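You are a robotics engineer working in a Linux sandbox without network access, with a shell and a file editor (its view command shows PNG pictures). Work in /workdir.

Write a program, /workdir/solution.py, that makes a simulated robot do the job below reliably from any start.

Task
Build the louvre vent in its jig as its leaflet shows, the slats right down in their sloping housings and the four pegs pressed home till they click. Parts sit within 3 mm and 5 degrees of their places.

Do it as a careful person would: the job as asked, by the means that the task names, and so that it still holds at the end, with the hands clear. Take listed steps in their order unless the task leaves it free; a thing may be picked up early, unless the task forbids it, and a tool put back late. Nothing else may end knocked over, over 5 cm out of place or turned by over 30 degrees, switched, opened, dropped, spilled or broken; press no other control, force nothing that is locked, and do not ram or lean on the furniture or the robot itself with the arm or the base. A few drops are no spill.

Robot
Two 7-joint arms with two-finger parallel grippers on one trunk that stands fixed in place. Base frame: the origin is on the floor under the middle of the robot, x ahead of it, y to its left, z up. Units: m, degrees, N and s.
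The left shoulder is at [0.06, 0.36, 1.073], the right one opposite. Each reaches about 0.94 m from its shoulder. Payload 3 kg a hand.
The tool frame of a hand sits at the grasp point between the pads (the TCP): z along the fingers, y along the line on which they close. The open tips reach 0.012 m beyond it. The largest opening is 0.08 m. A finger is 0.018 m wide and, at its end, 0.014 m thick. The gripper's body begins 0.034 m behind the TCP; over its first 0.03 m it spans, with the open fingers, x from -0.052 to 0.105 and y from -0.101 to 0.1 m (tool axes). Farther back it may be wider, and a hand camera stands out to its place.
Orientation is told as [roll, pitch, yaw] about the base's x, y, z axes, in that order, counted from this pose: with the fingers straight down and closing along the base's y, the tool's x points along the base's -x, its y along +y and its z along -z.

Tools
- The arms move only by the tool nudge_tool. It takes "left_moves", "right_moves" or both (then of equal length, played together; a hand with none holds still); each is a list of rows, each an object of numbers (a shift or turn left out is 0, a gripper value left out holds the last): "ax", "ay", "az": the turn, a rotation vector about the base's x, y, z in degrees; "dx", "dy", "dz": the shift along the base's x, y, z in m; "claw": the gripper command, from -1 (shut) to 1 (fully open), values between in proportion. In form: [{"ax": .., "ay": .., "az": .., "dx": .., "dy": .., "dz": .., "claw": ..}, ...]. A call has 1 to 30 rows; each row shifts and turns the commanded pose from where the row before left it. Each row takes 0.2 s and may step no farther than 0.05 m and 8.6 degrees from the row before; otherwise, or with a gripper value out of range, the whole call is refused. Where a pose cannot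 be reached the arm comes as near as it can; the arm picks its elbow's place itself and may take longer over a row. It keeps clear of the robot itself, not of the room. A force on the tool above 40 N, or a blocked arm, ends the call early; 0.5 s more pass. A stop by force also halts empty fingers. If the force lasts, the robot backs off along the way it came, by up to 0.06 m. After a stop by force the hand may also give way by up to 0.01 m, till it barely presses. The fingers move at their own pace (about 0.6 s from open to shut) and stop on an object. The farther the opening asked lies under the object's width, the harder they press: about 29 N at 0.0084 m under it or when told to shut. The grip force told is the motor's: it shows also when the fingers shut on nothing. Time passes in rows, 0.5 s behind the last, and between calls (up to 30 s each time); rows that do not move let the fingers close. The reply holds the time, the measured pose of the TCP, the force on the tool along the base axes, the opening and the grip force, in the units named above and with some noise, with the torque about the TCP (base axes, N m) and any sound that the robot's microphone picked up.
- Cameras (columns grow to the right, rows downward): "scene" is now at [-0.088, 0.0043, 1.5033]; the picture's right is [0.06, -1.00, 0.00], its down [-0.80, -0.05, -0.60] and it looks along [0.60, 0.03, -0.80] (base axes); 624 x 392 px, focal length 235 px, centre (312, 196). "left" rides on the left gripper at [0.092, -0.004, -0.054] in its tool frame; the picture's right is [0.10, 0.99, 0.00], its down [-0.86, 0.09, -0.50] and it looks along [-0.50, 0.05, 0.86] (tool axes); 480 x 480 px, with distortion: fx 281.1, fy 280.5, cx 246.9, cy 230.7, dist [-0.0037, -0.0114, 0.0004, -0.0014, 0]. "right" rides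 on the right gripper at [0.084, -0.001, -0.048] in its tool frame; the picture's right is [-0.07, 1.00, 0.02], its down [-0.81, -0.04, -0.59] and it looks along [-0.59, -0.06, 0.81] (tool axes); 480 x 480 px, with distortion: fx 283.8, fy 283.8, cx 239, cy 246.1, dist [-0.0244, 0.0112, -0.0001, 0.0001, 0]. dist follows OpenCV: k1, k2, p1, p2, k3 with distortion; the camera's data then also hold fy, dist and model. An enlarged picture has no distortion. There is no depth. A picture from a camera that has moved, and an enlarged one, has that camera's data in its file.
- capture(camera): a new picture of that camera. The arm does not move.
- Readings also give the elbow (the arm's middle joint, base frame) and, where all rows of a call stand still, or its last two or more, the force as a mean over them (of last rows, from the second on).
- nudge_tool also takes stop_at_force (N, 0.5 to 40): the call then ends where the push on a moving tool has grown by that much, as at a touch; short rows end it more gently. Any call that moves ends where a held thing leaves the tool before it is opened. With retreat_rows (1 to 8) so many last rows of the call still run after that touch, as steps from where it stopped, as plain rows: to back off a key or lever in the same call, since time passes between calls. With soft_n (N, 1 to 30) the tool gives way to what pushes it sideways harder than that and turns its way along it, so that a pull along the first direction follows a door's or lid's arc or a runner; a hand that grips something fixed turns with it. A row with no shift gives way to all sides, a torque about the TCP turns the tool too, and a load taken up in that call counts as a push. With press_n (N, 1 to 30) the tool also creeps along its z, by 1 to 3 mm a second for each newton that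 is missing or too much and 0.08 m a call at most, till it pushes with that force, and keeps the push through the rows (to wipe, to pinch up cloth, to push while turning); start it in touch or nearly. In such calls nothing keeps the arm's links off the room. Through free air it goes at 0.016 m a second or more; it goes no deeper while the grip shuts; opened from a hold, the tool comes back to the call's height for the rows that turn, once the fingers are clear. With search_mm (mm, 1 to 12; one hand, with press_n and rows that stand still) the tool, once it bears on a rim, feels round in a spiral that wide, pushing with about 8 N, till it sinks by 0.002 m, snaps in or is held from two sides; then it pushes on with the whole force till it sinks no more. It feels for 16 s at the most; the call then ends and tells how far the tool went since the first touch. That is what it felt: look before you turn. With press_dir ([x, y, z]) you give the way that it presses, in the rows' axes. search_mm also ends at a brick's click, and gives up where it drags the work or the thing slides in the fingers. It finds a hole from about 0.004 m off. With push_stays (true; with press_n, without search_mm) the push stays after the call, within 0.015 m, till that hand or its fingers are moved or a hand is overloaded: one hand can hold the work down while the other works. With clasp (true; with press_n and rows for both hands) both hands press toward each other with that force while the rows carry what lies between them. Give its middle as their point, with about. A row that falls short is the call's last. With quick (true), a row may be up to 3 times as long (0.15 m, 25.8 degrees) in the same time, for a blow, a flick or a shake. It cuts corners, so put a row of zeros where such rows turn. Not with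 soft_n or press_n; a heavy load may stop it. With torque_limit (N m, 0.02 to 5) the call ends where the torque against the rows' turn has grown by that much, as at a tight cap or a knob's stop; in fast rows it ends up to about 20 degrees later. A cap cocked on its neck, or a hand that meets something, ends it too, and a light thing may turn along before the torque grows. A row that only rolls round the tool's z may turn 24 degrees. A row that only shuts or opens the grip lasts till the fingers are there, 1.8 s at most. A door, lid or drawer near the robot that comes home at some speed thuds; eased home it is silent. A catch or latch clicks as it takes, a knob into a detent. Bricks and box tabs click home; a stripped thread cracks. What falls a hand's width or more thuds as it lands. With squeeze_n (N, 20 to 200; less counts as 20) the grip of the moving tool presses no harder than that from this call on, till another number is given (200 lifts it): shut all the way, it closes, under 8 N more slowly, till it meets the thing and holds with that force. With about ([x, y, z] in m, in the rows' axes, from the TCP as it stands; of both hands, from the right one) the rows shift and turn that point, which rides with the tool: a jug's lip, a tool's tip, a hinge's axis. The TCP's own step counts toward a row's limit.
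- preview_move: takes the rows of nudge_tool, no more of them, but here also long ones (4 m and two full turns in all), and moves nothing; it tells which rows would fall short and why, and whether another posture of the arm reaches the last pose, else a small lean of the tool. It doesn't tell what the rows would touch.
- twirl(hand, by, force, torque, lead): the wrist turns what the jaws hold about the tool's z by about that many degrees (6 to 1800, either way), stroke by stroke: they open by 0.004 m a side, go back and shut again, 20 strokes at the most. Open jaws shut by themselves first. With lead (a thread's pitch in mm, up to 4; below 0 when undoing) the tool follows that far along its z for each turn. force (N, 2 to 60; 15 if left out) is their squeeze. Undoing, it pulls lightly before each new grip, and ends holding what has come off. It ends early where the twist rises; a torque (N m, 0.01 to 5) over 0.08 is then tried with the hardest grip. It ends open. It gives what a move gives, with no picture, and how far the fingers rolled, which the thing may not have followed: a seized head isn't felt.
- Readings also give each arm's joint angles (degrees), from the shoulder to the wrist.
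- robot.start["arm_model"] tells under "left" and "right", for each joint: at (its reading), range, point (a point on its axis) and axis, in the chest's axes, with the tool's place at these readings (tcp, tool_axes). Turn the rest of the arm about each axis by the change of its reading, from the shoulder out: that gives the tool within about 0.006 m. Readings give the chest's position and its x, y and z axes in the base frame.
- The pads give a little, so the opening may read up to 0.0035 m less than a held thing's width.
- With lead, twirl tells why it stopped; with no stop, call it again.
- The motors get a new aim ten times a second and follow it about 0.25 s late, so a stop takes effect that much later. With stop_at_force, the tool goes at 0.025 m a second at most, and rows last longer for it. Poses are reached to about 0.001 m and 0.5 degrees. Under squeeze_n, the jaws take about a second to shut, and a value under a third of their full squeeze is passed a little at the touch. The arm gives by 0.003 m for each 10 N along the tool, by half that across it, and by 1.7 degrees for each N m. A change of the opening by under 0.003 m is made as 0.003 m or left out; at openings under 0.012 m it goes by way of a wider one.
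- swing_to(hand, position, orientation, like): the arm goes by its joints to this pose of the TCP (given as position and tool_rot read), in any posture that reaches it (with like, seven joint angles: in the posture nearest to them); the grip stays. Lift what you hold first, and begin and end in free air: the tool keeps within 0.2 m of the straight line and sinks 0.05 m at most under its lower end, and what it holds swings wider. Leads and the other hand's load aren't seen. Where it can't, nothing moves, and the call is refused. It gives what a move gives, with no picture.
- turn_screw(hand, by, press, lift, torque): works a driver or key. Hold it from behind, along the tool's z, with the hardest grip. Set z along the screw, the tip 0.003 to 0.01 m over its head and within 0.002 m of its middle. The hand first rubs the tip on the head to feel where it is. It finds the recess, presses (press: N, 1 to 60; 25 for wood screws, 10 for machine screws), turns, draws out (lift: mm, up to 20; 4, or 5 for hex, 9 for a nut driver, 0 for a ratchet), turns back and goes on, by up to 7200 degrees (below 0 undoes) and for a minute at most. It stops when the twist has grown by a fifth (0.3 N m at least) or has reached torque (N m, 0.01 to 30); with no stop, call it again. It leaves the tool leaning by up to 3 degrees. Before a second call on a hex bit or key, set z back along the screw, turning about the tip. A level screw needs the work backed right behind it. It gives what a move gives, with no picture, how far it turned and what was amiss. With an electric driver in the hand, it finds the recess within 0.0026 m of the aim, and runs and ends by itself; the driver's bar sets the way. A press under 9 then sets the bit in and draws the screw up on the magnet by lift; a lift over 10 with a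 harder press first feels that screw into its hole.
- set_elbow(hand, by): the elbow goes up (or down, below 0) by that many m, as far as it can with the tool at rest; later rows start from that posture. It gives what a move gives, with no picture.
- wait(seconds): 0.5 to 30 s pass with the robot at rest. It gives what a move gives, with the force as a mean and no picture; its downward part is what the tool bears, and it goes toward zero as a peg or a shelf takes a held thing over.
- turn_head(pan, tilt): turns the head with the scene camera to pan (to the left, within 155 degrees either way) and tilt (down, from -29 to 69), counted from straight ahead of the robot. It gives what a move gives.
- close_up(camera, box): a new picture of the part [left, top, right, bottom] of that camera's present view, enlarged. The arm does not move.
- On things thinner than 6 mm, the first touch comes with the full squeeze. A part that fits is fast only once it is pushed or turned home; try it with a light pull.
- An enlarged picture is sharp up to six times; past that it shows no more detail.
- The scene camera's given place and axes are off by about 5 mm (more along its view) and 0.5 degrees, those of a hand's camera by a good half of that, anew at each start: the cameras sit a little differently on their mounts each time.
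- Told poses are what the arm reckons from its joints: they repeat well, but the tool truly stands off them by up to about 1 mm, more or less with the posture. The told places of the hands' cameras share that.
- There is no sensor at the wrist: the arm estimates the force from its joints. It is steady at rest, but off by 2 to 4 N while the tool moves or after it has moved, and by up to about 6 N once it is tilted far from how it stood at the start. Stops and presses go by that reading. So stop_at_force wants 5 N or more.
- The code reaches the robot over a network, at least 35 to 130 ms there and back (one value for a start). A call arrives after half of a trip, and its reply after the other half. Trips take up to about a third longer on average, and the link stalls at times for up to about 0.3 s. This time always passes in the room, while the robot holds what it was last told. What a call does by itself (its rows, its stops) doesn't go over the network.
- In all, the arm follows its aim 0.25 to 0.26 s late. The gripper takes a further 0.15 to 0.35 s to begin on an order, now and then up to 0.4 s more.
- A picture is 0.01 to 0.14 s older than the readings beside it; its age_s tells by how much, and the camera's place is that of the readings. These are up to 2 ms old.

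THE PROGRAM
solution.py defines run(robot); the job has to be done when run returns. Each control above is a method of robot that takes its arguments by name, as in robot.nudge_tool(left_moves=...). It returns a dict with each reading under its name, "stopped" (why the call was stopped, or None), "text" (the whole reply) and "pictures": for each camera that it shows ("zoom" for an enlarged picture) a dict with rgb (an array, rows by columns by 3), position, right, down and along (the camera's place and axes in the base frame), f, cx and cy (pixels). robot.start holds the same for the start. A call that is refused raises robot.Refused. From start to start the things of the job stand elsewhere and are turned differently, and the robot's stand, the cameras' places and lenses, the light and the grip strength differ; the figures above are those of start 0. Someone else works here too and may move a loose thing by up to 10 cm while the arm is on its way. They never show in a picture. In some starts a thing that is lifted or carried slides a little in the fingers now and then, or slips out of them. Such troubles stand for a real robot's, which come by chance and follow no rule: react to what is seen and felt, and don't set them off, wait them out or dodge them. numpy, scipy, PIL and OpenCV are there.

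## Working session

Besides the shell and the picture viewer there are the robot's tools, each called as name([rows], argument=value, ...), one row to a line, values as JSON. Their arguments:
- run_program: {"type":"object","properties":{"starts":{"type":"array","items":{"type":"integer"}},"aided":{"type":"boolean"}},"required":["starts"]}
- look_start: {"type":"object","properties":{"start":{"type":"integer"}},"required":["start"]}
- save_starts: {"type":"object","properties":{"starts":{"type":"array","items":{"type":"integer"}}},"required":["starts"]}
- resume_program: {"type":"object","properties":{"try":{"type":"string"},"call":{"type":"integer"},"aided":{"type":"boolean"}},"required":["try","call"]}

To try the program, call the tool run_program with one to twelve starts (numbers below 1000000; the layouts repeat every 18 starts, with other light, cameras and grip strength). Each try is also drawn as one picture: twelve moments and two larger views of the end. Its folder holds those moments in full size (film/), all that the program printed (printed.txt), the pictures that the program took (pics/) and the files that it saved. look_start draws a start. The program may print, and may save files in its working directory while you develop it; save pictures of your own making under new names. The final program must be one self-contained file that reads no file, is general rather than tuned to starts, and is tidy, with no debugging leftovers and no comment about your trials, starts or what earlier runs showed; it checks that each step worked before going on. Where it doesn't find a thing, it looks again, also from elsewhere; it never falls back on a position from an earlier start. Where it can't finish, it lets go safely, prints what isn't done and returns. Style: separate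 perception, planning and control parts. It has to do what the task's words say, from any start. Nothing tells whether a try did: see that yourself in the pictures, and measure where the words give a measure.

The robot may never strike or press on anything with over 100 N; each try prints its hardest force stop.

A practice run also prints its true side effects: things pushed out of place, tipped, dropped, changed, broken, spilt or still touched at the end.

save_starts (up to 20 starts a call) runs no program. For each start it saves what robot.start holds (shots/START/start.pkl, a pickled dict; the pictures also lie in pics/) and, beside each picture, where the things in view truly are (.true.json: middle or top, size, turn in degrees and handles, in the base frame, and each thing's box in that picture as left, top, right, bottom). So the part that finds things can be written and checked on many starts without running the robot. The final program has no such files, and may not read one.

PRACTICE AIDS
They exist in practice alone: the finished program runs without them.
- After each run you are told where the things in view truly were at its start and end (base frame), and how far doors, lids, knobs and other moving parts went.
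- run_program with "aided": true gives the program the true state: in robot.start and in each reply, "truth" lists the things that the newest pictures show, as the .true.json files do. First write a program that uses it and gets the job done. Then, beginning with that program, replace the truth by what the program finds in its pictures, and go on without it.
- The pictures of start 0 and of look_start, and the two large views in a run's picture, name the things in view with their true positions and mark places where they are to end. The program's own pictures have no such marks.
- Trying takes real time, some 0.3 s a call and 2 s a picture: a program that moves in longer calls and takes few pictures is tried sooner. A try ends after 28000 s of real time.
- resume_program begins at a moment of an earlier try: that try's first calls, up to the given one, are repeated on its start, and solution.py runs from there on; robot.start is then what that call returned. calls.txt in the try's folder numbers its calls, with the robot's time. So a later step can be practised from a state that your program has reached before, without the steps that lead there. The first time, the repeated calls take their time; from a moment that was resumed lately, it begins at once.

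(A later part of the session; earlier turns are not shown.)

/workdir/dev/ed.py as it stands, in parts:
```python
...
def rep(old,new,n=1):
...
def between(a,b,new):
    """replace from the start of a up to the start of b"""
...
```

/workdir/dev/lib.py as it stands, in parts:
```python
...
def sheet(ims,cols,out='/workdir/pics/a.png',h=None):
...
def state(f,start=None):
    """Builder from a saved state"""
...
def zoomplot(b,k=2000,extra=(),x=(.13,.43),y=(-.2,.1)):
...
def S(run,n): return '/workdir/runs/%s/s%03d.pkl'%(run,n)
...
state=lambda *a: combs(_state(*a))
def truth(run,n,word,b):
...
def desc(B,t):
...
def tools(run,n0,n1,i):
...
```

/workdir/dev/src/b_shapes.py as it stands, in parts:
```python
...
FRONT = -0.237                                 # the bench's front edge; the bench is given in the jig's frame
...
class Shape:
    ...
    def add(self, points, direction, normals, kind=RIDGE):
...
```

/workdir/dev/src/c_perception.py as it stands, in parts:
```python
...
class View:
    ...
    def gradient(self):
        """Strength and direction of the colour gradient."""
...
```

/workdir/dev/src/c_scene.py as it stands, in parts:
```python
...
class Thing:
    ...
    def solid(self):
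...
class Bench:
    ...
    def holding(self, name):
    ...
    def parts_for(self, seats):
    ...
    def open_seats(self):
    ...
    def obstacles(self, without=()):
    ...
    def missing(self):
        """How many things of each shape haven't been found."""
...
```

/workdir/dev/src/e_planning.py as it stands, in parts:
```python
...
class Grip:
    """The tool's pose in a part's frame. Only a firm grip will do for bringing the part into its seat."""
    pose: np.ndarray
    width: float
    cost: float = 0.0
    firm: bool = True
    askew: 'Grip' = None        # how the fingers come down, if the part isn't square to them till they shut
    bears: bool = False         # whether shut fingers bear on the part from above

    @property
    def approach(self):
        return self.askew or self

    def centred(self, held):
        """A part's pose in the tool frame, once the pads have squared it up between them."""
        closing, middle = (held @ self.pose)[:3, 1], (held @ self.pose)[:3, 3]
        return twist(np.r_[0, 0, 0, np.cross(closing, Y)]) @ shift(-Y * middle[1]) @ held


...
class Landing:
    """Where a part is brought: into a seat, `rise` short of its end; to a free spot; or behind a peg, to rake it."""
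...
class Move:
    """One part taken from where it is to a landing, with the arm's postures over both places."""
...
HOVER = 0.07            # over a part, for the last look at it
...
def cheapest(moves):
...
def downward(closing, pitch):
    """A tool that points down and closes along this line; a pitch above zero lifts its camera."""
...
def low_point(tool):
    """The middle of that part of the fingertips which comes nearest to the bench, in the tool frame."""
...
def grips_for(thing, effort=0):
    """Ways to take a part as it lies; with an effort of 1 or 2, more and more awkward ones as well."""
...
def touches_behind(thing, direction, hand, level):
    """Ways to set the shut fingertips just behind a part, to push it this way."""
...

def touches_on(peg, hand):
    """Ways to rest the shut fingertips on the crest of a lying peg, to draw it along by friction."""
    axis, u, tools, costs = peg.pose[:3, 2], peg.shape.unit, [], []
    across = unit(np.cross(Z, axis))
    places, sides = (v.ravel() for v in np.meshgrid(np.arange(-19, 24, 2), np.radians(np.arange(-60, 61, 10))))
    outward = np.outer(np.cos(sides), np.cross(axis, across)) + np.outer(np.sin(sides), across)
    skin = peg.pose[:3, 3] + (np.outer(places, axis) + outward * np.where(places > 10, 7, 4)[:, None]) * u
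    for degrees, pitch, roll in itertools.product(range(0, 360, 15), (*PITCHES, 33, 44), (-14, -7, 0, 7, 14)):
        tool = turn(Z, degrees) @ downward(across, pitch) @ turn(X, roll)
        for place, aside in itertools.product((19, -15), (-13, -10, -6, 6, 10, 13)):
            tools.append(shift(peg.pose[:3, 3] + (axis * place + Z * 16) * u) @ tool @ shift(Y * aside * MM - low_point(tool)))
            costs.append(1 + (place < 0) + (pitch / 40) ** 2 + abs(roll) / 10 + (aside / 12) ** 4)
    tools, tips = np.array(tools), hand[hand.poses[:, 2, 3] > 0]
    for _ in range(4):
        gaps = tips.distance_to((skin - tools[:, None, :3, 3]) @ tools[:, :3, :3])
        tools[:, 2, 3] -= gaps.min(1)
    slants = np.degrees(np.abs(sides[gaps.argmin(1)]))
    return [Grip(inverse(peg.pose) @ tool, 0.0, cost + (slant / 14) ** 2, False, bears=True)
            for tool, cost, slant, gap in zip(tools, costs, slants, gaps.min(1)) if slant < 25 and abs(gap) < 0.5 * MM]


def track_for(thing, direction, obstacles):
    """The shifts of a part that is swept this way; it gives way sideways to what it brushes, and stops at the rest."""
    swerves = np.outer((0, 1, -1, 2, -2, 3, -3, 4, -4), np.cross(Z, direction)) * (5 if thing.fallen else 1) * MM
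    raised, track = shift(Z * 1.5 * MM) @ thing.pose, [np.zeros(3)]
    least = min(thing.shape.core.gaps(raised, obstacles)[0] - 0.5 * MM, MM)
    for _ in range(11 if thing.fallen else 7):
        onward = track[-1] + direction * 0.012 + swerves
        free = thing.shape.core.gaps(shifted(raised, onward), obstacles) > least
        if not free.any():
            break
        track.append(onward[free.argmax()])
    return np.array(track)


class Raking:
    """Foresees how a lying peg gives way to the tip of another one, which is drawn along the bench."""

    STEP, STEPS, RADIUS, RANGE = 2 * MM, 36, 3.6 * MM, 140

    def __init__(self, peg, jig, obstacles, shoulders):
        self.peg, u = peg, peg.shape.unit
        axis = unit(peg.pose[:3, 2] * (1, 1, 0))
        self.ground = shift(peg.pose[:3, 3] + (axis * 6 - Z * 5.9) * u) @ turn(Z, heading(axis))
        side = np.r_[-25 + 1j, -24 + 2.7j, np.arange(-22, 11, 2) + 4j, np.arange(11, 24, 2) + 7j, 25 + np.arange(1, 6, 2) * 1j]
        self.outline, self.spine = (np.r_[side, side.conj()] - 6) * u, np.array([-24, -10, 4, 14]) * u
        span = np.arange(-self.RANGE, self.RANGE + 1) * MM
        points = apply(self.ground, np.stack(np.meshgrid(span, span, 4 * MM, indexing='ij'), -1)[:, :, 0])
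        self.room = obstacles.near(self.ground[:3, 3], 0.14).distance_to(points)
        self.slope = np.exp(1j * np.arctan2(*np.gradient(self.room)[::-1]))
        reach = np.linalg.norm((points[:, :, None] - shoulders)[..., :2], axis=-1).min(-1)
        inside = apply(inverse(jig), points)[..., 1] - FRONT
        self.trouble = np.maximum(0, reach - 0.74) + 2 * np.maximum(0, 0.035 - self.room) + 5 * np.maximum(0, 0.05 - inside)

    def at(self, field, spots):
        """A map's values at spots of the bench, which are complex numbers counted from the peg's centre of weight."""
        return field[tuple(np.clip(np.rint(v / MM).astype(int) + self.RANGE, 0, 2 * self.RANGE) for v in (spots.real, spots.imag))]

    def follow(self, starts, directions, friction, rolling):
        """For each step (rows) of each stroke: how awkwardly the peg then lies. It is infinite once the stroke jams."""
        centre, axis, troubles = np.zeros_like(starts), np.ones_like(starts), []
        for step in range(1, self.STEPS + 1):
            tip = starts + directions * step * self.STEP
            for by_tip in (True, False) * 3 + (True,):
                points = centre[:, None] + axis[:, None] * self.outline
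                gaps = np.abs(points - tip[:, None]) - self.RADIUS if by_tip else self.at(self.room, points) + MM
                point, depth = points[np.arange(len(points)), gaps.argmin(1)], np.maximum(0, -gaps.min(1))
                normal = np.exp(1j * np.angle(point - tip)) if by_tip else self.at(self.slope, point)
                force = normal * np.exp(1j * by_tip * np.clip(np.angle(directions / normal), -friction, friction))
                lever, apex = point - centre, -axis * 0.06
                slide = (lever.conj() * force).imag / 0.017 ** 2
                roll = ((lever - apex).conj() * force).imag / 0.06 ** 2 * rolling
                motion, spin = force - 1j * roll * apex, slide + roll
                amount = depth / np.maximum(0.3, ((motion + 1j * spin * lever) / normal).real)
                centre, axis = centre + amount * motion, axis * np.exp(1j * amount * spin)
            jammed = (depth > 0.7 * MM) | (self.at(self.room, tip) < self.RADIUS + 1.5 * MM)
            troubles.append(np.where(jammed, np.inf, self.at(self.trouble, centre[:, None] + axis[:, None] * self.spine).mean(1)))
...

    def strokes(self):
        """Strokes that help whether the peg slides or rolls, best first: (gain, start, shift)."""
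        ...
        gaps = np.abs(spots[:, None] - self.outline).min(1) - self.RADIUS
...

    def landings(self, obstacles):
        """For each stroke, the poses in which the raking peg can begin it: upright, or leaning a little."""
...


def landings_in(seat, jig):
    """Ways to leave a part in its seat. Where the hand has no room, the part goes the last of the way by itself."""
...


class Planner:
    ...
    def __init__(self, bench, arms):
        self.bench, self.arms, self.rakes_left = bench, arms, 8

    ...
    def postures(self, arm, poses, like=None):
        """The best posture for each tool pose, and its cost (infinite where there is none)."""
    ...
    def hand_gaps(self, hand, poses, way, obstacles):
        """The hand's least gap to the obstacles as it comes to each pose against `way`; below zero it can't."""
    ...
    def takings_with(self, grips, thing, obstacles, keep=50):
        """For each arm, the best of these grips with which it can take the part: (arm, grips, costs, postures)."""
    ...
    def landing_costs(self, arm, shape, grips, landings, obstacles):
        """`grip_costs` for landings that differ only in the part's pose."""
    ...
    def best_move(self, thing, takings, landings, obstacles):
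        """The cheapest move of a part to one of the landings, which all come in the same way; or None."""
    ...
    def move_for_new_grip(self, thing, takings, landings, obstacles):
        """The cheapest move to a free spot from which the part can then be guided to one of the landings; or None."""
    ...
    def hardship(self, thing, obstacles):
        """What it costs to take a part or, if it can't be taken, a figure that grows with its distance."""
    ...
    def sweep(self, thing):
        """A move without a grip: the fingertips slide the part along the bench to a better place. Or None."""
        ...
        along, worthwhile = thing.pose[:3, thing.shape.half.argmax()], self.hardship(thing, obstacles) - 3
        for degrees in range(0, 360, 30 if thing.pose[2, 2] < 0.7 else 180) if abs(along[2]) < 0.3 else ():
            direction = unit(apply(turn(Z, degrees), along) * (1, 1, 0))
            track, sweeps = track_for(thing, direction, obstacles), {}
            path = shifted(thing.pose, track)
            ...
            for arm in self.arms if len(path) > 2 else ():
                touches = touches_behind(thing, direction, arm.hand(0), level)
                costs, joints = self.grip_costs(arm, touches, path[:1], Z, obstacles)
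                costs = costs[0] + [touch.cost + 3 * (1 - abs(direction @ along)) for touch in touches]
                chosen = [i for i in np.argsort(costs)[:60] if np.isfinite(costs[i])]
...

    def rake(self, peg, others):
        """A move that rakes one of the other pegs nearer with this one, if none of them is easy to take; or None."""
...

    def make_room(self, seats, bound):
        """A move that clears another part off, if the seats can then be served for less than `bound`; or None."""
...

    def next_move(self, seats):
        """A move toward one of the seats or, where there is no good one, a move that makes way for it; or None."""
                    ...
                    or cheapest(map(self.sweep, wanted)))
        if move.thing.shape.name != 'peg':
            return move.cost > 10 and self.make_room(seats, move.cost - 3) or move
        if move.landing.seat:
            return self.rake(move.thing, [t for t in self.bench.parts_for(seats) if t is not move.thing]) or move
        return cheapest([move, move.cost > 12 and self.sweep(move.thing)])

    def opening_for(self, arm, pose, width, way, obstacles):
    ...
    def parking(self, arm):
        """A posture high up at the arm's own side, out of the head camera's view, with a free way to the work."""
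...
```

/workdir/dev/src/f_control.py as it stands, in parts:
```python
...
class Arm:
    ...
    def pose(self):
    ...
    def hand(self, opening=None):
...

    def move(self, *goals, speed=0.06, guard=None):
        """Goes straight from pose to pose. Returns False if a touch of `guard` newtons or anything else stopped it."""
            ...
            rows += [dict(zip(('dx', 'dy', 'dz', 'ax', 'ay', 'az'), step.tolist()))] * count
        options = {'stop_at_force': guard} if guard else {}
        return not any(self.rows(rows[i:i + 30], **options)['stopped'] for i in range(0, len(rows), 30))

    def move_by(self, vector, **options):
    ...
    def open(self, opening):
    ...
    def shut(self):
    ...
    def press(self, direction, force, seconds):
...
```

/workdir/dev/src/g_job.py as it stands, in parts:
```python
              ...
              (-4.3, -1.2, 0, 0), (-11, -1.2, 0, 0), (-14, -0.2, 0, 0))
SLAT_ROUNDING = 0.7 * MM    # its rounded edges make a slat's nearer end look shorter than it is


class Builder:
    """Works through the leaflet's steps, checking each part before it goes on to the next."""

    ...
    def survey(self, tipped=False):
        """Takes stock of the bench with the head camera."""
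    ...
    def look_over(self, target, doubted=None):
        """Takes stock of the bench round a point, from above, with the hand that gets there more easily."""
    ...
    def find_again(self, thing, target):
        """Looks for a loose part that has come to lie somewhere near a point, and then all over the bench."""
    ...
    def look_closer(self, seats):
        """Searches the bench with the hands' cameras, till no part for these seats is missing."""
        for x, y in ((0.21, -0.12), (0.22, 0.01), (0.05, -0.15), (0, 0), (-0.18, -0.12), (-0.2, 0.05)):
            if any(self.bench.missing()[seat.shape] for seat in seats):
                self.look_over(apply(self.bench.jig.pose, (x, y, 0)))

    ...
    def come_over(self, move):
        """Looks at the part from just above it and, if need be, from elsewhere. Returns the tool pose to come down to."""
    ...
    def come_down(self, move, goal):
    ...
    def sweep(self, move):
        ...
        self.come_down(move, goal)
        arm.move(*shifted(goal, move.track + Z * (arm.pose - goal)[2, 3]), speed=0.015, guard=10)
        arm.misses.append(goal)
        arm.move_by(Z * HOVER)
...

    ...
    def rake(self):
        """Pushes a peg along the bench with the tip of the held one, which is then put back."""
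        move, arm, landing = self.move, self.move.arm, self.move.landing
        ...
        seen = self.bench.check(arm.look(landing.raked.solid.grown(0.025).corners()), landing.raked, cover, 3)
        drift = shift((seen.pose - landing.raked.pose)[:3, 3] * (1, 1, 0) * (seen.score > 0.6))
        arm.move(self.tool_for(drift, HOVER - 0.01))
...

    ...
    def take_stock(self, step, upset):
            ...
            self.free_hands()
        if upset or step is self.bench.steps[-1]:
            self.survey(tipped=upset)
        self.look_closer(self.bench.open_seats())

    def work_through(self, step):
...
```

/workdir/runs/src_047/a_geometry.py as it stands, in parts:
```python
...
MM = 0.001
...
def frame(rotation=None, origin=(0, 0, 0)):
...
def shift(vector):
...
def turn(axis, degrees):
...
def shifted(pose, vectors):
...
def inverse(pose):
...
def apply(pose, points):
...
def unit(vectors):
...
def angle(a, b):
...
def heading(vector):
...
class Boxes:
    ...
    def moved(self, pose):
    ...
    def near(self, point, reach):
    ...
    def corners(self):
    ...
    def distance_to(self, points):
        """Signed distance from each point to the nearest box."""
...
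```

```bash
cd /workdir/dev; python3 - <<'E'
from ed import *
rep('''        for degrees in range(0, 360, 30 if thing.pose[2, 2] < 0.7 else 180) if abs(along[2]) < 0.3 else ():
            direction = unit(apply(turn(Z, degrees), along) * (1, 1, 0))
''','''        if abs(along[2]) > 0.3:
            return None
        directions = [unit(apply(turn(Z, degrees), along) * (1, 1, 0))
                      for degrees in range(0, 360, 30 if thing.pose[2, 2] < 0.7 else 180)]
        on_top = touches_on(thing, self.arms[0].hand(0)) if thing.shape.name == 'peg' else []
        for direction in directions + [-self.bench.jig.pose[:3, 0]] * bool(on_top):
''')
rep('''                touches = touches_behind(thing, direction, arm.hand(0), level)
''','''                touches = touches_behind(thing, direction, arm.hand(0), level)
                touches += on_top if abs(direction @ along) > 0.9 else []
''')
rep("for _ in range(11 if thing.fallen else 7):","for _ in range(11 if thing.pose[2, 2] < 0.7 else 7):")
rep('''        arm.move(*shifted(goal, move.track + Z * (arm.pose - goal)[2, 3]), speed=0.015, guard=10)
''','''        if move.grip.bears:
            arm.move_by(-Z * 4 * MM, speed=0.004, guard=5)
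        manner = {'press_n': 6, 'press_dir': [0, 0, -1]} if move.grip.bears else {'guard': 10}
        arm.move(*shifted(goal, move.track + Z * (arm.pose - goal)[2, 3]), speed=0.015, **manner)
''')
rep('''    def move(self, *goals, speed=0.06, guard=None):''','''    def move(self, *goals, speed=0.06, guard=None, **options):''')
rep('''        options = {'stop_at_force': guard} if guard else {}
''','''        options.update({'stop_at_force': guard} if guard else {})
''')
E
cd ..; dev/R <<'E'
for r,n in (('051_start115',636),('051_start109',917)):
    b=state(S(r,n));B=b.bench;P=b.planner;t0=time.time();m=P.next_move(B.open_seats())
    print(time.time()-t0,m and (m.arm.side,m.cost,m.grip.bears,m.grip.pose[:3,3],(m.track@B.jig.pose[:3,:2]*1000).round().tolist()))
E
```

```text
39.15628957748413 ('left', np.float64(201.98260322959365), True, array([-0.02 , -0.014,  0.014]), [[-12.0, -0.0], [-24.0, -0.0], [-36.0, -0.0], [-48.0, -0.0], [-60.0, -0.0], [-72.0, -0.0], [-84.0, -0.0], [-96.0, -0.0]])
35.0943284034729 ('left', np.float64(5.412527063675968), True, array([-0.018, -0.   ,  0.033]), [[-12.0, -2.0], [-24.0, -4.0], [-35.0, -6.0], [-47.0, -8.0], [-59.0, -11.0], [-71.0, -13.0], [-83.0, -15.0], [-95.0, -17.0], [-106.0, -19.0], [-118.0, -21.0], [-130.0, -23.0]])
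```

```bash
cd /workdir; dev/RS 051_start115 636
```

```text
2627 ../solution.py
call 636
```

resume_program(try="051_start115", call=636, aided=true)

```text
start 115: the program ran to its end; ended at 2168 s after 378 calls; force stops 0; side effects: none; picture: runs/052_start115/film.png
truly, at the start (base frame, m): left stile middle [0.453, 0.11, 0.735], turned 168.0 degrees; lapped rail middle [0.363, -0.067, 0.735], turned -32.0 degrees; right stile middle [0.341, 0.161, 0.735], turned 177.0 degrees; lapped rail middle [0.662, -0.082, 0.735], turned 178.0 degrees; cedar slat middle [0.816, 0.061, 0.739], turned -2.0 degrees; cedar slat middle [0.818, 0.123, 0.739], turned -4.0 degrees; cedar slat middle [0.819, 0.149, 0.739], turned -2.0 degrees; cedar slat middle [0.821, 0.193, 0.739], turned -2.0 degrees; oak peg middle [0.682, -0.037, 0.721], turned -107.0 degrees; oak peg middle [0.742, -0.032, 0.721], turned 89.0 degrees; oak peg middle [0.812, -0.075, 0.721], turned -91.0 degrees; oak peg middle [0.867, 0.017, 0.721], turned -54.0 degrees; louvre vent leaflet middle [0.61, 0.323, 0.85], turned -2.0 degrees; manifold leaflet middle [0.618, 0.546, 0.85], turned 178.0 degrees; brass thumbturn middle [0.94, 0.157, 0.736], turned -9.0 degrees
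truly, at the end (base frame, m): left stile middle [0.532, 0.107, 0.747], turned -2.0 degrees; lapped rail middle [0.606, 0.196, 0.747], turned -2.0 degrees; right stile middle [0.673, 0.102, 0.748], turned -2.0 degrees; lapped rail middle [0.599, 0.013, 0.747], turned 178.0 degrees; cedar slat middle [0.604, 0.155, 0.75], turned -2.0 degrees; cedar slat middle [0.602, 0.088, 0.75], turned -2.0 degrees; cedar slat middle [0.604, 0.121, 0.75], turned -2.0 degrees; cedar slat middle [0.601, 0.054, 0.75], turned -2.0 degrees; oak peg middle [0.67, 0.011, 0.757], turned -52.0 degrees; oak peg middle [0.535, 0.198, 0.757], turned -121.0 degrees; oak peg middle [0.677, 0.193, 0.757], turned -80.0 degrees; oak peg middle [0.892, 0.03, 0.721], turned -24.0 degrees; brass bathroom bolt middle [0.925, -0.043, 0.737], turned -14.0 degrees; brass thumbturn middle [0.94, 0.157, 0.736], turned -9.0 degrees; silver tubular latch middle [1.011, -0.044, 0.737], turned -4.0 degrees; brass lever middle [1.034, 0.126, 0.747], turned -2.0 degrees
Setback: there is no way to bring a part to the front left peg.
Setback: the peg is not where it was seen.
Setback: the peg is not where it was seen.
Setback: there is no way to bring a part to the front left peg.
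Setback: the peg is not where it was seen.
Setback: there is no way to bring a part to the front left peg.
Setback: the peg is not where it was seen.
Setback: there is no way to bring a part to the front left peg.
Setback: there is no way to bring a part to the front left peg.
Stopped the front left peg could not be fitted
left 1
```

```bash
cd /workdir; dev/L 115 | head -12; dev/T 052_start115 peg 636 680; dev/R <<'E'
tools('052_start115',640,650,0)
E
ls runs/052_start115/v6[3-6]*
```

```text
/workdir/runs/052_start115
#646 take_in 0s missing {}
#646 PLAN 36s left peg [0.27 -0.08] -> [0.17 -0.08] cost 201.31 grip [-21 -11 12] w0 s0 tilts [29 29] rise 0
   #656 nudge_tool row 5 (left hand): F changed by as much as was asked; the c []
#663 take_in 4s missing {}
#663 PLAN 26s left peg [0.27 -0.08] -> [0.21 -0.08] cost 18.32 grip [-20 -12 11] w0 s0 tilts [36 36] rise 0
   #671 nudge_tool row 5 (left hand): F changed by as much as was asked; the c []
#677 take_in 5s missing {}
#680 take_in 0s missing {}
#680 SETBACK there is no way to bring a part to the front left peg
#690 take_in 25s missing {}
#693 take_in 0s missing {}
#637 peg -70 91 42 y-119 t0 & peg 266 -78 6 y-52 t85 & peg 70 -91 42 y-50 t0 & peg 71 90 42 y-78 t0; #655 peg 266 -78 5 y-52 t85; #656 peg 267 -78 5 y-52 t85; #657 peg 267 -75 6 y0 t85; #671 peg 267 -75 6 y-2 t85; #672 peg 291 -65 6 y-22 t84
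640 [-91.7 272.8 524.7] [-0. -0. -1.] 79.6 [-20 -18  14 113   5  85  -7]
641 [-91.7 272.8 524.7] [-0. -0. -1.] 79.6 [-20 -18  14 113   5  85  -7]
642 [-91.7 272.8 524.7] [-0. -0. -1.] 79.6 [-20 -18  14 113   5  85  -7]
643 [-91.7 272.8 524.7] [-0. -0. -1.] 79.6 [-20 -18  14 113   5  85  -7]
644 [-91.7 272.8 524.7] [-0. -0. -1.] 79.6 [-20 -18  14 113   5  85  -7]
645 [-91.7 272.8 524.7] [-0. -0. -1.] 79.6 [-20 -18  14 113   5  85  -7]
646 [-91.7 272.8 524.7] [-0. -0. -1.] 79.6 [-20 -18  14 113   5  85  -7]
647 [-65.1  29.7 833. ] [ 0.61 -0.28 -0.74] 79.6 [  13  -12    9   75    5   74 -170]
648 [258.  -97.3 272.9] [ 0.52 -0.33 -0.79] 79.6 [  19   53    8   65    4   25 -140]
649 [254.5 -69.9  98.3] [ 0.41 -0.26 -0.88] 79.6 [  18   70    7   55    1   27 -183]
650 [254.6 -70.2  98.7] [ 0.41 -0.26 -0.88] 79.6 [  18   70    7   55    1   27 -183]
runs/052_start115/v646.jpg
runs/052_start115/v651.jpg
runs/052_start115/v663.jpg
runs/052_start115/v666.jpg
```

```bash
cd /workdir; dev/R <<'E'
tools('052_start115',655,657,0);tools('052_start115',670,672,0)
r='052_start115'
for n,k in ((646,655),(663,670)):
    b=state(S(r,n));B=b.bench;t=B.loose[0];H=inverse(B.jig.pose);print(desc(B,t),heading((H@t.pose)[:3,2]),apply(H@t.pose,Z*.018)*1000, (B.holding('block')[0].solid.moved(H).corners()[0][:,1].max()))
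    T={n:t[-1] for n,t in (json.loads(l) for l in open('/workdir/runs/%s/truth.jsonl'%r))};p=H@T[k+1]['poses'][0];print(p[:3,:2].T,[ (apply(p,(x,y,.012))*1000).round(1) for x in (-.009,.009) for y in (-.0145,.0145)])
sheet([V(r,651),V(r,666)],2)
E
```

```text
655 [255.2 -70.7  28.2] [ 0.4  -0.26 -0.88] 0.0 [  19   83    8   41    0   28 -183]
656 [256.2 -70.9  28.3] [ 0.4  -0.26 -0.88] 0.0 [  19   84    8   40    0   29 -183]
657 [184.9 -69.9  16.3] [ 0.41 -0.26 -0.87] 0.0 [  18   66    8   76   -2    9 -180]
670 [255.1 -68.7  27.1] [ 0.49 -0.3  -0.81] 0.0 [  18   80    9   50    2   15 -178]
671 [255.1 -68.8  27.1] [ 0.49 -0.3  -0.81] 0.0 [  18   80    9   50    2   15 -178]
672 [197.6 -68.5  17.4] [ 0.51 -0.3  -0.81] 0.0 [  18   69    8   75    1    0 -175]
266 -78 6 t83 -167.60954143211723 [249.126 -82.747   8.019] -0.09171646010714647
[[ 0.844 -0.266  0.466]
 [-0.354 -0.929  0.111]] [array([258.5, -58.1,  12. ]), array([248.3, -85.1,  15.2]), array([273.7, -62.9,  20.4]), array([263.5, -89.9,  23.6])]
268 -76 5 t83 -156.6480477745817 [252.345 -83.216   7.577] -0.09171646010714647
[[ 0.835 -0.092  0.542]
 [-0.239 -0.949  0.206]] [array([257. , -57.8,   9.4]), array([250. , -85.4,  15.4]), array([272. , -59.5,  19.2]), array([265.1, -87. ,  25.2])]
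```

View /workdir/pics/a.png

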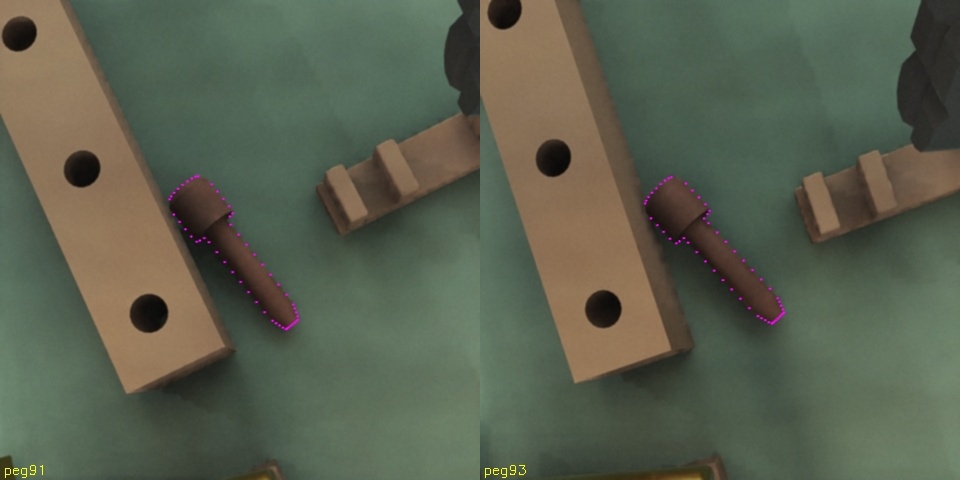

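```bash
cd /workdir; cat > /tmp/t.py <<'E'
def test(b):
    B=b.bench;P=b.planner;H=inverse(B.jig.pose)
    peg=min(B.loose,key=lambda t:(H@t.pose)[0,3]);arm=b.arms[1]
    for pitch,aside,yaw,force,sgn in ((0,3,0,8,-1),(0,10,0,8,1),(28,3,0,8,1),(28,10,0,8,-1),(28,12.5,0,8,1),(0,7,90,8,-1)):
        axis=peg.pose[:3,2];u=peg.shape.unit;tools=[]
        for flip in (0,180):
            tool=turn(Z,yaw+flip)@downward(unit(np.cross(Z,axis)),pitch)
            spot=peg.pose[:3,3]+axis*16*u;spot[2]=B.jig.pose[2,3]+14.3*u
            tools.append(shift(spot)@tool@shift(Y*aside*MM-low_point(tool)))
        c,j=P.postures(arm,shift(Z*HOVER)@np.array(tools));k=c.argmin()
        if not np.isfinite(c[k]): print('no posture');continue
        m=Move(0,arm,peg,Grip(inverse(peg.pose)@tools[k],0),None,j[k],None)
        goal=b.come_over(m);arm.shut();b.come_down(m,goal)
        z0=arm.pose[2,3]-goal[2,3];arm.press(-Z,force,1.0);z1=arm.pose[2,3]-goal[2,3];f=arm.force
        def true(): return min((np.array(x['centre']) for x in b.rig.readings['truth'] if 'peg' in x['name']),key=lambda c:np.linalg.norm(c-peg.pose[:3,3]))
        d=unit(peg.pose[:3,2]*(1,1,0))*sgn;p0=true();q0=arm.pose[:3,3]
        arm.move(shift(d*.03)@arm.pose,speed=.012,press_n=force,press_dir=[0,0,-1])
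        p1=true();print(pitch,aside,yaw,'z',round(z0*1000,1),round(z1*1000,1),round((arm.pose[2,3]-goal[2,3])*1000,1),'F',f,arm.force,'tool',round((arm.pose[:3,3]-q0)@d*1000,1),'peg',round((p1-p0)@d*1000,1),round((p1-p0)@np.cross(Z,d)*1000,1))
        arm.move_by(Z*HOVER);p1=true()
        b.find_again(peg,p1);peg=min(B.loose,key=lambda t:np.linalg.norm(t.pose[:3,3]-p1))
E
dev/RS 051_start115 456 /tmp/t.py
```

```text
2647 ../solution.py
call 456
```

resume_program(try="051_start115", call=456, aided=true)

```text
start 115: the program ran to its end; ended at 905 s after 87 calls; force stops 3, the hardest at 808 N; side effects: none; picture: runs/053_start115/film.png
truly, at the start (base frame, m): left stile middle [0.453, 0.11, 0.735], turned 168.0 degrees; lapped rail middle [0.363, -0.067, 0.735], turned -32.0 degrees; right stile middle [0.341, 0.161, 0.735], turned 177.0 degrees; lapped rail middle [0.662, -0.082, 0.735], turned 178.0 degrees; cedar slat middle [0.816, 0.061, 0.739], turned -2.0 degrees; cedar slat middle [0.818, 0.123, 0.739], turned -4.0 degrees; cedar slat middle [0.819, 0.149, 0.739], turned -2.0 degrees; cedar slat middle [0.821, 0.193, 0.739], turned -2.0 degrees; oak peg middle [0.682, -0.037, 0.721], turned -107.0 degrees; oak peg middle [0.742, -0.032, 0.721], turned 89.0 degrees; oak peg middle [0.812, -0.075, 0.721], turned -91.0 degrees; oak peg middle [0.867, 0.017, 0.721], turned -54.0 degrees; louvre vent leaflet middle [0.61, 0.323, 0.85], turned -2.0 degrees; manifold leaflet middle [0.618, 0.546, 0.85], turned 178.0 degrees; brass thumbturn middle [0.94, 0.157, 0.736], turned -9.0 degrees
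truly, at the end (base frame, m): left stile middle [0.532, 0.108, 0.747], turned -2.0 degrees; lapped rail middle [0.606, 0.196, 0.747], turned -2.0 degrees; right stile middle [0.673, 0.102, 0.747], turned -2.0 degrees; lapped rail middle [0.599, 0.013, 0.747], turned 178.0 degrees; cedar slat middle [0.604, 0.155, 0.75], turned -2.0 degrees; cedar slat middle [0.601, 0.088, 0.75], turned -2.0 degrees; cedar slat middle [0.602, 0.122, 0.75], turned -2.0 degrees; cedar slat middle [0.6, 0.054, 0.75], turned -2.0 degrees; oak peg middle [0.468, -0.046, 0.721], turned -81.0 degrees; oak peg middle [0.802, -0.027, 0.721], turned -81.0 degrees; oak peg middle [0.812, -0.075, 0.721], turned -91.0 degrees; oak peg middle [0.867, 0.017, 0.721], turned -54.0 degrees; brass bathroom bolt middle [0.925, -0.043, 0.737], turned -14.0 degrees; silver tubular latch middle [1.011, -0.044, 0.737], turned -4.0 degrees; brass thumbturn middle [0.94, 0.157, 0.736], turned -9.0 degrees; brass lever middle [1.034, 0.126, 0.747], turned -2.0 degrees
0 3 0 z 0.3 -0.2 -4.4 F [1.1 1.7 3.5] [ 3.6 -0.1  5. ] tool 29.6 peg 1.8 -1.3
0 10 0 z 0.4 -1.0 27.8 F [-0.8  0.1  8. ] [ 1.7  0.2 -0.6] tool 22.0 peg 67.1 -5.3
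28 3 0 z 0.0 -0.5 -1.5 F [0.7 0.1 7.7] [4.  2.9 6.4] tool 28.8 peg -2.4 4.4
28 10 0 z -0.1 -0.6 -0.8 F [-2.9 -0.4  7.8] [-7.1  0.   8.1] tool 28.1 peg 25.0 0.8
28 12.5 0 z 0.1 -0.5 -5.8 F [-4.  -1.5  7.8] [9.4 3.3 5.6] tool 25.3 peg -5.8 1.5
0 7 90 z 0.1 -0.8 -0.5 F [-2.2  0.6  7.3] [0.9 1.3 0.7] tool 10.0 peg 21.9 -2.7
left 4
```

```bash
cd /workdir/dev; python3 - <<'E'
from ed import *
between('''def touches_on(peg, hand):''','''def track_for(thing, direction, obstacles):''','')
rep('''    bears: bool = False         # whether shut fingers bear on the part from above
''','')
between('''        if abs(along[2]) > 0.3:
            return None
        directions''','''            track, sweeps = track_for''','''        for degrees in range(0, 360, 30 if thing.pose[2, 2] < 0.7 else 180) if abs(along[2]) < 0.3 else ():
            direction = unit(apply(turn(Z, degrees), along) * (1, 1, 0))
''')
rep('''                touches += on_top if abs(direction @ along) > 0.9 else []
''','')
rep('''        if move.grip.bears:
            arm.move_by(-Z * 4 * MM, speed=0.004, guard=5)
        manner = {'press_n': 6, 'press_dir': [0, 0, -1]} if move.grip.bears else {'guard': 10}
        arm.move(*shifted(goal, move.track + Z * (arm.pose - goal)[2, 3]), speed=0.015, **manner)
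''','''        arm.move(*shifted(goal, move.track + Z * (arm.pose - goal)[2, 3]), speed=0.015, guard=10)
''')
rep('''    def move(self, *goals, speed=0.06, guard=None, **options):''','''    def move(self, *goals, speed=0.06, guard=None):''')
rep('''        options.update({'stop_at_force': guard} if guard else {})
''','''        options = {'stop_at_force': guard} if guard else {}
''')
E
cd ..; dev/R <<'E'
for r,n in (('051_start115',595),('051_start109',877)):
    b=state(S(r,n));B=b.bench;P=b.planner;H=inverse(B.jig.pose)
    peg,other=sorted(B.loose,key=lambda t:(H@t.pose)[0,3]);sh=np.array([a.kinematics.shoulder for a in b.arms])
    around=B.obstacles([peg,other]);ob=B.obstacles([peg])
    print(r,'hardship',P.hardship(other,around),heading((H@other.pose)[:3,2]))
    K=Raking(other,B.jig.pose,around+peg.solid,sh);st=list(K.strokes());print(len(st),[(round(g*1000),(apply(H,s)[:2]*1000).round().tolist(),(d@B.jig.pose[:3,:2]*1000).round().tolist()) for g,s,d in st[:5]])
    ch=list(K.landings(around));print(len(ch))
    tk=P.takings_with(grips_for(peg),peg,ob)
    for L in ch[:4]:
        for a,g,_,_ in tk:
            poses=(np.array([l.pose for l in L])[:,None]@np.array([x.pose for x in g])).reshape(-1,4,4)
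            hg=P.hand_gaps(a.hand(.0185),poses,Z,ob);pc=P.postures(a,poses)[0]
            print('  ',a.side,len(L),len(g),'free',(hg>0).sum(),'reach',np.isfinite(pc).sum(),'both',((hg>0)&np.isfinite(pc)).sum(),np.isfinite(P.landing_costs(a,peg.shape,g,L,ob)[0]).sum())
E
```

```text
051_start115 hardship 208.98729719065705 -167.83348234534026
123 [(49, [289.0, -87.0], [-64.0, 34.0]), (47, [287.0, -87.0], [-64.0, 34.0]), (45, [300.0, -74.0], [-71.0, 10.0]), (45, [291.0, -86.0], [-64.0, 34.0]), (43, [295.0, -85.0], [-64.0, 34.0])]
118
   left 18 10 free 1 reach 0 both 0 0
   right 18 12 free 5 reach 0 both 0 0
   left 18 10 free 2 reach 0 both 0 0
   right 18 12 free 6 reach 1 both 0 0
   left 72 10 free 24 reach 1 both 0 0
   right 72 12 free 45 reach 0 both 0 0
   left 18 10 free 1 reach 0 both 0 0
   right 18 12 free 4 reach 0 both 0 0
051_start109 hardship 197.43968091697192 -168.75426663401132
0 []
0
```

```bash
cd /workdir/dev; sed -n '/^def rail_shape/,/^def peg_shape/p' src/b_shapes.py | head -16; python3 - <<'E'
from ed import *
between('''class Raking:''','''def landings_in(seat, jig):''','''class Raking:
    """Foresees how a lying peg gives way to the foot of an upright rail or peg, which is drawn along the bench.

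    Spots of the bench are complex numbers here, counted from the lying peg's centre of weight toward its head.
    """

    STEP, STEPS, RANGE = 2 * MM, 55, 180

    def __init__(self, peg, raker, jig, obstacles, shoulders):
        self.peg, self.raker, self.jig, u = peg, raker, jig, peg.shape.unit
        axis = unit(peg.pose[:3, 2] * (1, 1, 0))
        self.ground = shift(peg.pose[:3, 3] + (axis * 6 - Z * 5.9) * u) @ turn(Z, heading(axis))
        self.facing = np.exp(1j * np.radians(heading(jig[:3, 0]) - heading(axis)))
        self.foot, self.rounding = (0j, 3.6 * MM) if raker.name == 'peg' else ((7.8 + 8.8j) * u, 2.2 * MM)
        side = np.r_[-25 + 1j, -24 + 2.7j, np.arange(-22, 11, 2) + 4j, np.arange(11, 24, 2) + 7j, 25 + np.arange(1, 6, 2) * 1j]
        self.outline, self.spine = (np.r_[side, side.conj()] - 6) * u, np.array([-24, -10, 4, 14]) * u
        span = np.arange(-self.RANGE, self.RANGE + 1) * MM
        points = apply(self.ground, np.stack(np.meshgrid(span, span, 4 * MM, indexing='ij'), -1)[:, :, 0])
        self.room = obstacles.near(self.ground[:3, 3], span[-1]).distance_to(points)
        self.slope = np.exp(1j * np.arctan2(*np.gradient(self.room)[::-1]))
        reach = np.linalg.norm((points[:, :, None] - shoulders)[..., :2], axis=-1).min(-1)
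        inside = apply(inverse(jig), points)[..., 1] - FRONT
        self.trouble = np.maximum(0, reach - 0.74) + 2 * np.maximum(0, 0.035 - self.room) + 5 * np.maximum(0, 0.05 - inside)

    def at(self, field, spots):
        return field[tuple(np.clip(np.rint(v / MM).astype(int) + self.RANGE, 0, 2 * self.RANGE) for v in (spots.real, spots.imag))]

    def off_foot(self, spots):
        """How spots, counted from the foot's middle, lie from the nearest point of the foot without its rounding."""
        local, half = spots / self.facing, self.foot
        return spots - (local.real.clip(-half.real, half.real) + 1j * local.imag.clip(-half.imag, half.imag)) * self.facing

    def follow(self, feet, directions, friction, rolling):
        """For each step (rows) of each stroke: how awkwardly the peg then lies. It is infinite once the peg jams."""
        centre, axis, troubles = np.zeros_like(directions), np.ones_like(directions), []
        for foot in feet:
            for by_foot in (True, False) * 3 + (True,):
                points = centre[:, None] + axis[:, None] * self.outline
                gaps = np.abs(self.off_foot(points - foot[:, None])) - self.rounding if by_foot else self.at(self.room, points) + MM
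                point, depth = points[np.arange(len(points)), gaps.argmin(1)], np.maximum(0, -gaps.min(1))
                normal = np.exp(1j * np.angle(self.off_foot(point - foot))) if by_foot else self.at(self.slope, point)
                force = normal * np.exp(1j * by_foot * np.clip(np.angle(directions / normal), -friction, friction))
                lever, apex = point - centre, -axis * 0.06
                slide = (lever.conj() * force).imag / 0.017 ** 2
                roll = ((lever - apex).conj() * force).imag / 0.06 ** 2 * rolling
                motion, spin = force - 1j * roll * apex, slide + roll
                amount = depth / np.maximum(0.3, ((motion + 1j * spin * lever) / normal).real)
                centre, axis = centre + amount * motion, axis * np.exp(1j * amount * spin)
            trouble = self.at(self.trouble, centre[:, None] + axis[:, None] * self.spine).mean(1)
            troubles.append(np.where(depth > 0.7 * MM, np.inf, trouble))
        return np.array(troubles)

    def strokes(self):
        """Strokes that help whether the peg slides or rolls, best first: (gain, start, shift)."""
        spots = np.add.outer(np.arange(-54, 42, 2), np.arange(-28, 29, 2) * 1j).ravel() * MM
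        toward = self.off_foot(self.outline - spots[:, None])
        toward = toward[np.arange(len(spots)), np.abs(toward).argmin(1)]
        headings = self.facing * np.exp(1j * np.radians(np.arange(0, 360, 10)))
        close = np.abs(np.abs(toward) - self.rounding - 4.5 * MM) < MM
        spot, way = np.nonzero((close & (np.abs(spots - 0.012) > 0.007))[:, None] & ((headings * toward[:, None].conj()).real > 0))
        starts, directions, lengths = spots[spot], headings[way], np.arange(1, self.STEPS + 1)[:, None] * self.STEP
        feet = starts + directions * lengths
        corners = np.add.outer(np.arange(-1, 2) * self.foot.real, np.arange(-1, 2) * self.foot.imag * 1j).ravel()
        room = self.at(self.room, feet[..., None] + corners * self.facing).min(-1) - self.rounding
        troubles = np.mean([self.follow(feet + 1j * directions * aside * MM, directions, *model) for aside, *model
                            in ((0.8, 0.5, 0), (-0.8, 0.5, 3), (-0.8, 0.3, 0), (0.8, 0.3, 3))], axis=0)
        troubles[np.logical_or.accumulate(np.isinf(troubles) | (room < 1.5 * MM))] = np.inf
        gains = self.at(self.trouble, self.spine + 0j).mean() - troubles - lengths / 10
        for i in np.argsort(-gains.max(0)):
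            start, stroke = starts[i], feet[gains[:, i].argmax(), i] - starts[i]
            if gains[:, i].max() > 4 * MM:
                yield (gains[:, i].max(), apply(self.ground, (start.real, start.imag, 1.5 * MM)),
                       self.ground[:3, :2] @ (stroke.real, stroke.imag))

    def stances(self):
        """How the raker may stand on the spot under its foot, upright or with its top toward the robot: (pose, cost)."""
        half, level = self.raker.half, frame(self.jig[:3, :3])
        if self.raker.name == 'peg':
            leans = [(0, X)] + [(18, turn(Z, degrees)[:3, 1]) for degrees in (135, 180, 225)]
            return [(turn(axis, lean) @ turn(Z, degrees) @ shift(Z * half[2]), lean / 18)
                    for lean, axis in leans for degrees in range(0, 360, 20)]
        return [(level @ shift(-X * half[2] / 2) @ turn(Y, -90 - lean) @ shift(half * (1, 0, -1)) @ turn(Z, degrees), lean / 18)
                for lean in (0, 9, 18) for degrees in (0, 180)]

    def landings(self, obstacles):
        """For each stroke, the poses in which the raker can begin it."""
        stances, costs = zip(*self.stances())
        for gain, start, stroke in self.strokes():
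            poses = shift(start) @ stances
            gaps = np.min([self.raker.core.gaps(shift(step) @ poses, obstacles, 4 * MM)
                           for step in (Z * 0.02, *np.linspace(0, stroke, 7))], axis=0)
            landings = [Landing(pose, Z, cost - 500 * gap - 200 * gain, raked=self.peg, stroke=stroke)
                        for pose, cost, gap in zip(poses, costs, gaps) if gap > MM]
            if landings:
                yield landings


''')
between('''    def rake(self, peg, others):''','''    def make_room(self, seats, bound):''','''    def rake(self, raker):
        """A move that rakes an awkward peg out with this part, if no easy peg is left to do so later; or None."""
        bench, shoulders = self.bench, np.array([arm.kinematics.shoulder for arm in self.arms])
        pegs = [thing for thing in bench.parts_for(bench.steps[-1]) if thing is not raker]
        awkward = [peg for peg in pegs if self.rakes_left and self.hardship(peg, bench.obstacles([raker, *pegs])) > 7]
        obstacles = bench.obstacles([raker])
        for peg in awkward if raker.shape.name == 'rail' or awkward == pegs else ():
            around = bench.obstacles([raker, peg])
            raking = Raking(peg, raker.shape, bench.jig.pose, around + raker.solid, shoulders)
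            choices = list(itertools.islice(raking.landings(around), 90)) if abs(peg.pose[2, 2]) < 0.3 else []
            choices = choices[:10] + choices[10::4]
            takings = self.takings_with(grips_for(raker), raker, obstacles, 170)
            move = cheapest(itertools.islice(filter(None, (self.best_move(raker, takings, landings, obstacles)
                                                           for landings in choices)), 6))
            if not move or move.cost - move.landing.cost > 14:
                regrips = (self.move_for_new_grip(raker, takings, landings, obstacles) for landings in choices)
                move = cheapest([move, next(filter(None, regrips), None)])
            if move:
                self.rakes_left -= 1
                return move
        return None

''')
rep('''        if move.thing.shape.name != 'peg':
            return move.cost > 10 and self.make_room(seats, move.cost - 3) or move
        if move.landing.seat:
            return self.rake(move.thing, [t for t in self.bench.parts_for(seats) if t is not move.thing]) or move
        return cheapest([move, move.cost > 12 and self.sweep(move.thing)])
''','''        kind = move.thing.shape.name
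        if kind == 'peg' and not move.landing.seat:
            return cheapest([move, move.cost > 12 and self.sweep(move.thing)])
        last_raker = move.landing.seat and (kind == 'peg' or (kind == 'rail' and len(seats) == 1))
        return (last_raker and self.rake(move.thing)
                or kind != 'peg' and move.cost > 10 and self.make_room(seats, move.cost - 3) or move)
''')
rep("self.bench, self.arms, self.rakes_left = bench, arms, 8","self.bench, self.arms, self.rakes_left = bench, arms, 14")
rep('''        """Pushes a peg along the bench with the tip of the held one, which is then put back."""''','''        """Pushes a peg along the bench with the end of the held part, which is then put back."""''')
rep("(1, 1, 0) * (seen.score > 0.6))","(1, 1, 0) * (seen.score > 0.6 and len(seen.shown) > 20))")
rep('''        if upset or step is self.bench.steps[-1]:
            self.survey(tipped=upset)
        self.look_closer(self.bench.open_seats())
''','''        *_, rails, pegs = self.bench.steps
        if upset or step is rails or step is pegs:
            self.survey(tipped=upset)
        if step is rails:
            self.look_over(apply(self.bench.jig.pose, SEARCH_SPOTS[0]))
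        self.look_closer(self.bench.open_seats() + pegs * (step is rails))
''')
rep('''        for x, y in ((0.21, -0.12), (0.22, 0.01), (0.05, -0.15), (0, 0), (-0.18, -0.12), (-0.2, 0.05)):
            if any(self.bench.missing()[seat.shape] for seat in seats):
                self.look_over(apply(self.bench.jig.pose, (x, y, 0)))''','''        for spot in SEARCH_SPOTS:
            if any(self.bench.missing()[seat.shape] for seat in seats):
                self.look_over(apply(self.bench.jig.pose, spot))''')
rep('''SLAT_ROUNDING = 0.7 * MM    # its rounded edges make a slat's nearer end look shorter than it is
''','''SLAT_ROUNDING = 0.7 * MM    # its rounded edges make a slat's nearer end look shorter than it is

# Spots round the jig from above which the hands' cameras take in the whole bench, the far side first
SEARCH_SPOTS = (0.23, -0.12, 0), (0.22, 0.01, 0), (0.05, -0.15, 0), (0, 0, 0), (-0.18, -0.12, 0), (-0.2, 0.05, 0)
''')
E
cat >> lib.py <<'E'
def railstate(f,pegs=None):
    b=state(f);B=b.bench;P=b.planner;R=b.rig.readings
    for a in b.arms: a.parking=P.parking(a);R[a.side+'_joint angles']=a.parking;a.at_work=False
    for k,s in enumerate(B.seats): s.thing=Thing(s.shape,B.jig.pose@s.pose) if k<7 else None;s.done=k<7
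    sh=B.seats[7].shape
    B.loose=[t for t in B.loose if t.shape.name=='peg']+([t for t in B.loose if t.shape is sh]+[Thing(sh,B.jig.pose@shift((-.2,-.01,0))@turn(Z,80)@sh.rests[0])])[:1];return b
def rakeinfo(b,m):
    B=b.bench;H=inverse(B.jig.pose);l=m.landing
    return '%s %s c%.1f/%.1f g%s t%s'%(m.arm.side,m.thing.shape.name,m.cost,l.cost,(m.grip.pose[:3,3]*1000).round(),[round(float(np.degrees(np.arccos(-(p@m.grip.pose)[2,2]*.99999)))) for p in (m.thing.pose,l.pose)])+(' RAKE %s by %s lean %d'%(desc(B,l.raked),(l.stroke@B.jig.pose[:3,:2]*1000).round(),np.degrees(np.arcsin(abs(l.pose[2,2])))) if l.raked else ' seat' if l.seat else ' aside')
E
cd ..; dev/R <<'E'
ims=[]
for r,n in (('051_start115',414),('051_start109',917)):
    b=railstate(S(r,n));B=b.bench;P=b.planner;t0=time.time();m=P.next_move(B.open_seats())
    print('%ds'%(time.time()-t0),rakeinfo(b,m),m.over_part.round(),m.over_landing.round())
E
```

```text
def rail_shape(scale):
    shape = Shape('rail', scale, [((-80, -11, 0), (80, 11, 20)), ((-57.5, -11, -20), (57.5, 11, 20))])
    shape.prism([(-57.5, -20), (57.5, -20), (57.5, 0), (80, 0), (80, 20), (-80, 20), (-80, 0), (-57.5, 0)], X, 11)
    for end in (1, -1):
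        shape.hole(X * end * STILE_X + Z * 20, 4.3)
        shape.hole(X * end * STILE_X, 4.3, -Z)
    shape.odd_rests = shape.tipped(X)
    return shape


def slat_shape(scale):
    shape = Shape('slat', scale, [((-69, -4, -18.5), (69, 4, 18.5))])
    shape.prism([(-3.92, -18.4), (3.92, -18.4), (3.92, 18.4), (-3.92, 18.4)], Y, 68.9, least=7)
    shape.rests.insert(0, shift(Z * RACK * shape.unit) @ shape.rests[0])
    shape.odd_rests, shape.leans = shape.tipped(X, [90]), shape.tipped(X, (-60, -30, 30, 60))
    return shape
16s left rail c-14.8/-18.6 g[46.  0. 16.] t[12, 87] RAKE 268 -79 6 t83 by [-102.   18.] lean 9 [  35.   58.    1.   64.    8.   67. -141.] [  32.   64.  -13.   60. -134.   33.  -27.]
10s right rail c1.6/0.5 g[ 0.  0. 23.] t[0, 0] seat [ 48.  26.   8. 122.  -7.  32. -27.] [33. 41.  7. 97. -6. 42. 34.]
```

```bash
cd /workdir; dev/R <<'E'
b=railstate(S('051_start109',917));B=b.bench;P=b.planner;H=inverse(B.jig.pose)
other,rail=B.loose;sh=np.array([a.kinematics.shoulder for a in b.arms]);around=B.obstacles([rail,other])
K=Raking(other,rail.shape,B.jig.pose,around,sh);st=list(K.strokes());print(len(st),[(round(g*1000),(apply(H,s)[:2]*1000).round().tolist(),(d@B.jig.pose[:3,:2]*1000).round().tolist()) for g,s,d in st[:5]])
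print(apply(H@other.pose,[-Z*.025,Z*.025])*1000,B.holding('block')[0].solid.moved(H).corners()[0][[0,7]]*1000)
sheet([zoomplot(b,1600)],1)
E
dev/RS 051_start115 414
```

```text
0 []
[[ 259.788 -122.494    3.595]
 [ 210.807 -131.237    8.539]] [[ 137.548 -118.81     0.066]
 [ 293.07   -91.876   39.444]]
2628 ../solution.py
call 414
```

resume_program(try="051_start115", call=414, aided=true)

```text
start 115: the program ran to its end; ended at 1413 s after 402 calls; force stops 0; side effects: none; picture: runs/054_start115/film.png
truly, at the start (base frame, m): left stile middle [0.453, 0.11, 0.735], turned 168.0 degrees; lapped rail middle [0.363, -0.067, 0.735], turned -32.0 degrees; right stile middle [0.341, 0.161, 0.735], turned 177.0 degrees; lapped rail middle [0.662, -0.082, 0.735], turned 178.0 degrees; cedar slat middle [0.816, 0.061, 0.739], turned -2.0 degrees; cedar slat middle [0.818, 0.123, 0.739], turned -4.0 degrees; cedar slat middle [0.819, 0.149, 0.739], turned -2.0 degrees; cedar slat middle [0.821, 0.193, 0.739], turned -2.0 degrees; oak peg middle [0.682, -0.037, 0.721], turned -107.0 degrees; oak peg middle [0.742, -0.032, 0.721], turned 89.0 degrees; oak peg middle [0.812, -0.075, 0.721], turned -91.0 degrees; oak peg middle [0.867, 0.017, 0.721], turned -54.0 degrees; louvre vent leaflet middle [0.61, 0.323, 0.85], turned -2.0 degrees; manifold leaflet middle [0.618, 0.546, 0.85], turned 178.0 degrees; brass thumbturn middle [0.94, 0.157, 0.736], turned -9.0 degrees
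truly, at the end (base frame, m): left stile middle [0.532, 0.107, 0.747], turned -2.0 degrees; lapped rail middle [0.606, 0.196, 0.747], turned -2.0 degrees; right stile middle [0.673, 0.102, 0.748], turned -2.0 degrees; lapped rail middle [0.6, 0.014, 0.747], turned 178.0 degrees; cedar slat middle [0.604, 0.155, 0.75], turned -2.0 degrees; cedar slat middle [0.602, 0.087, 0.75], turned -2.0 degrees; cedar slat middle [0.604, 0.121, 0.75], turned -2.0 degrees; cedar slat middle [0.601, 0.054, 0.75], turned -2.0 degrees; oak peg middle [0.671, 0.011, 0.757], turned 69.0 degrees; oak peg middle [0.535, 0.198, 0.757], turned -98.0 degrees; oak peg middle [0.676, 0.194, 0.757], turned -80.0 degrees; oak peg middle [0.529, 0.016, 0.757], turned 137.0 degrees; louvre vent leaflet middle [0.61, 0.323, 0.85], turned -2.0 degrees; brass bathroom bolt middle [0.925, -0.043, 0.737], turned -14.0 degrees; brass thumbturn middle [0.94, 0.157, 0.736], turned -9.0 degrees
left 0
```

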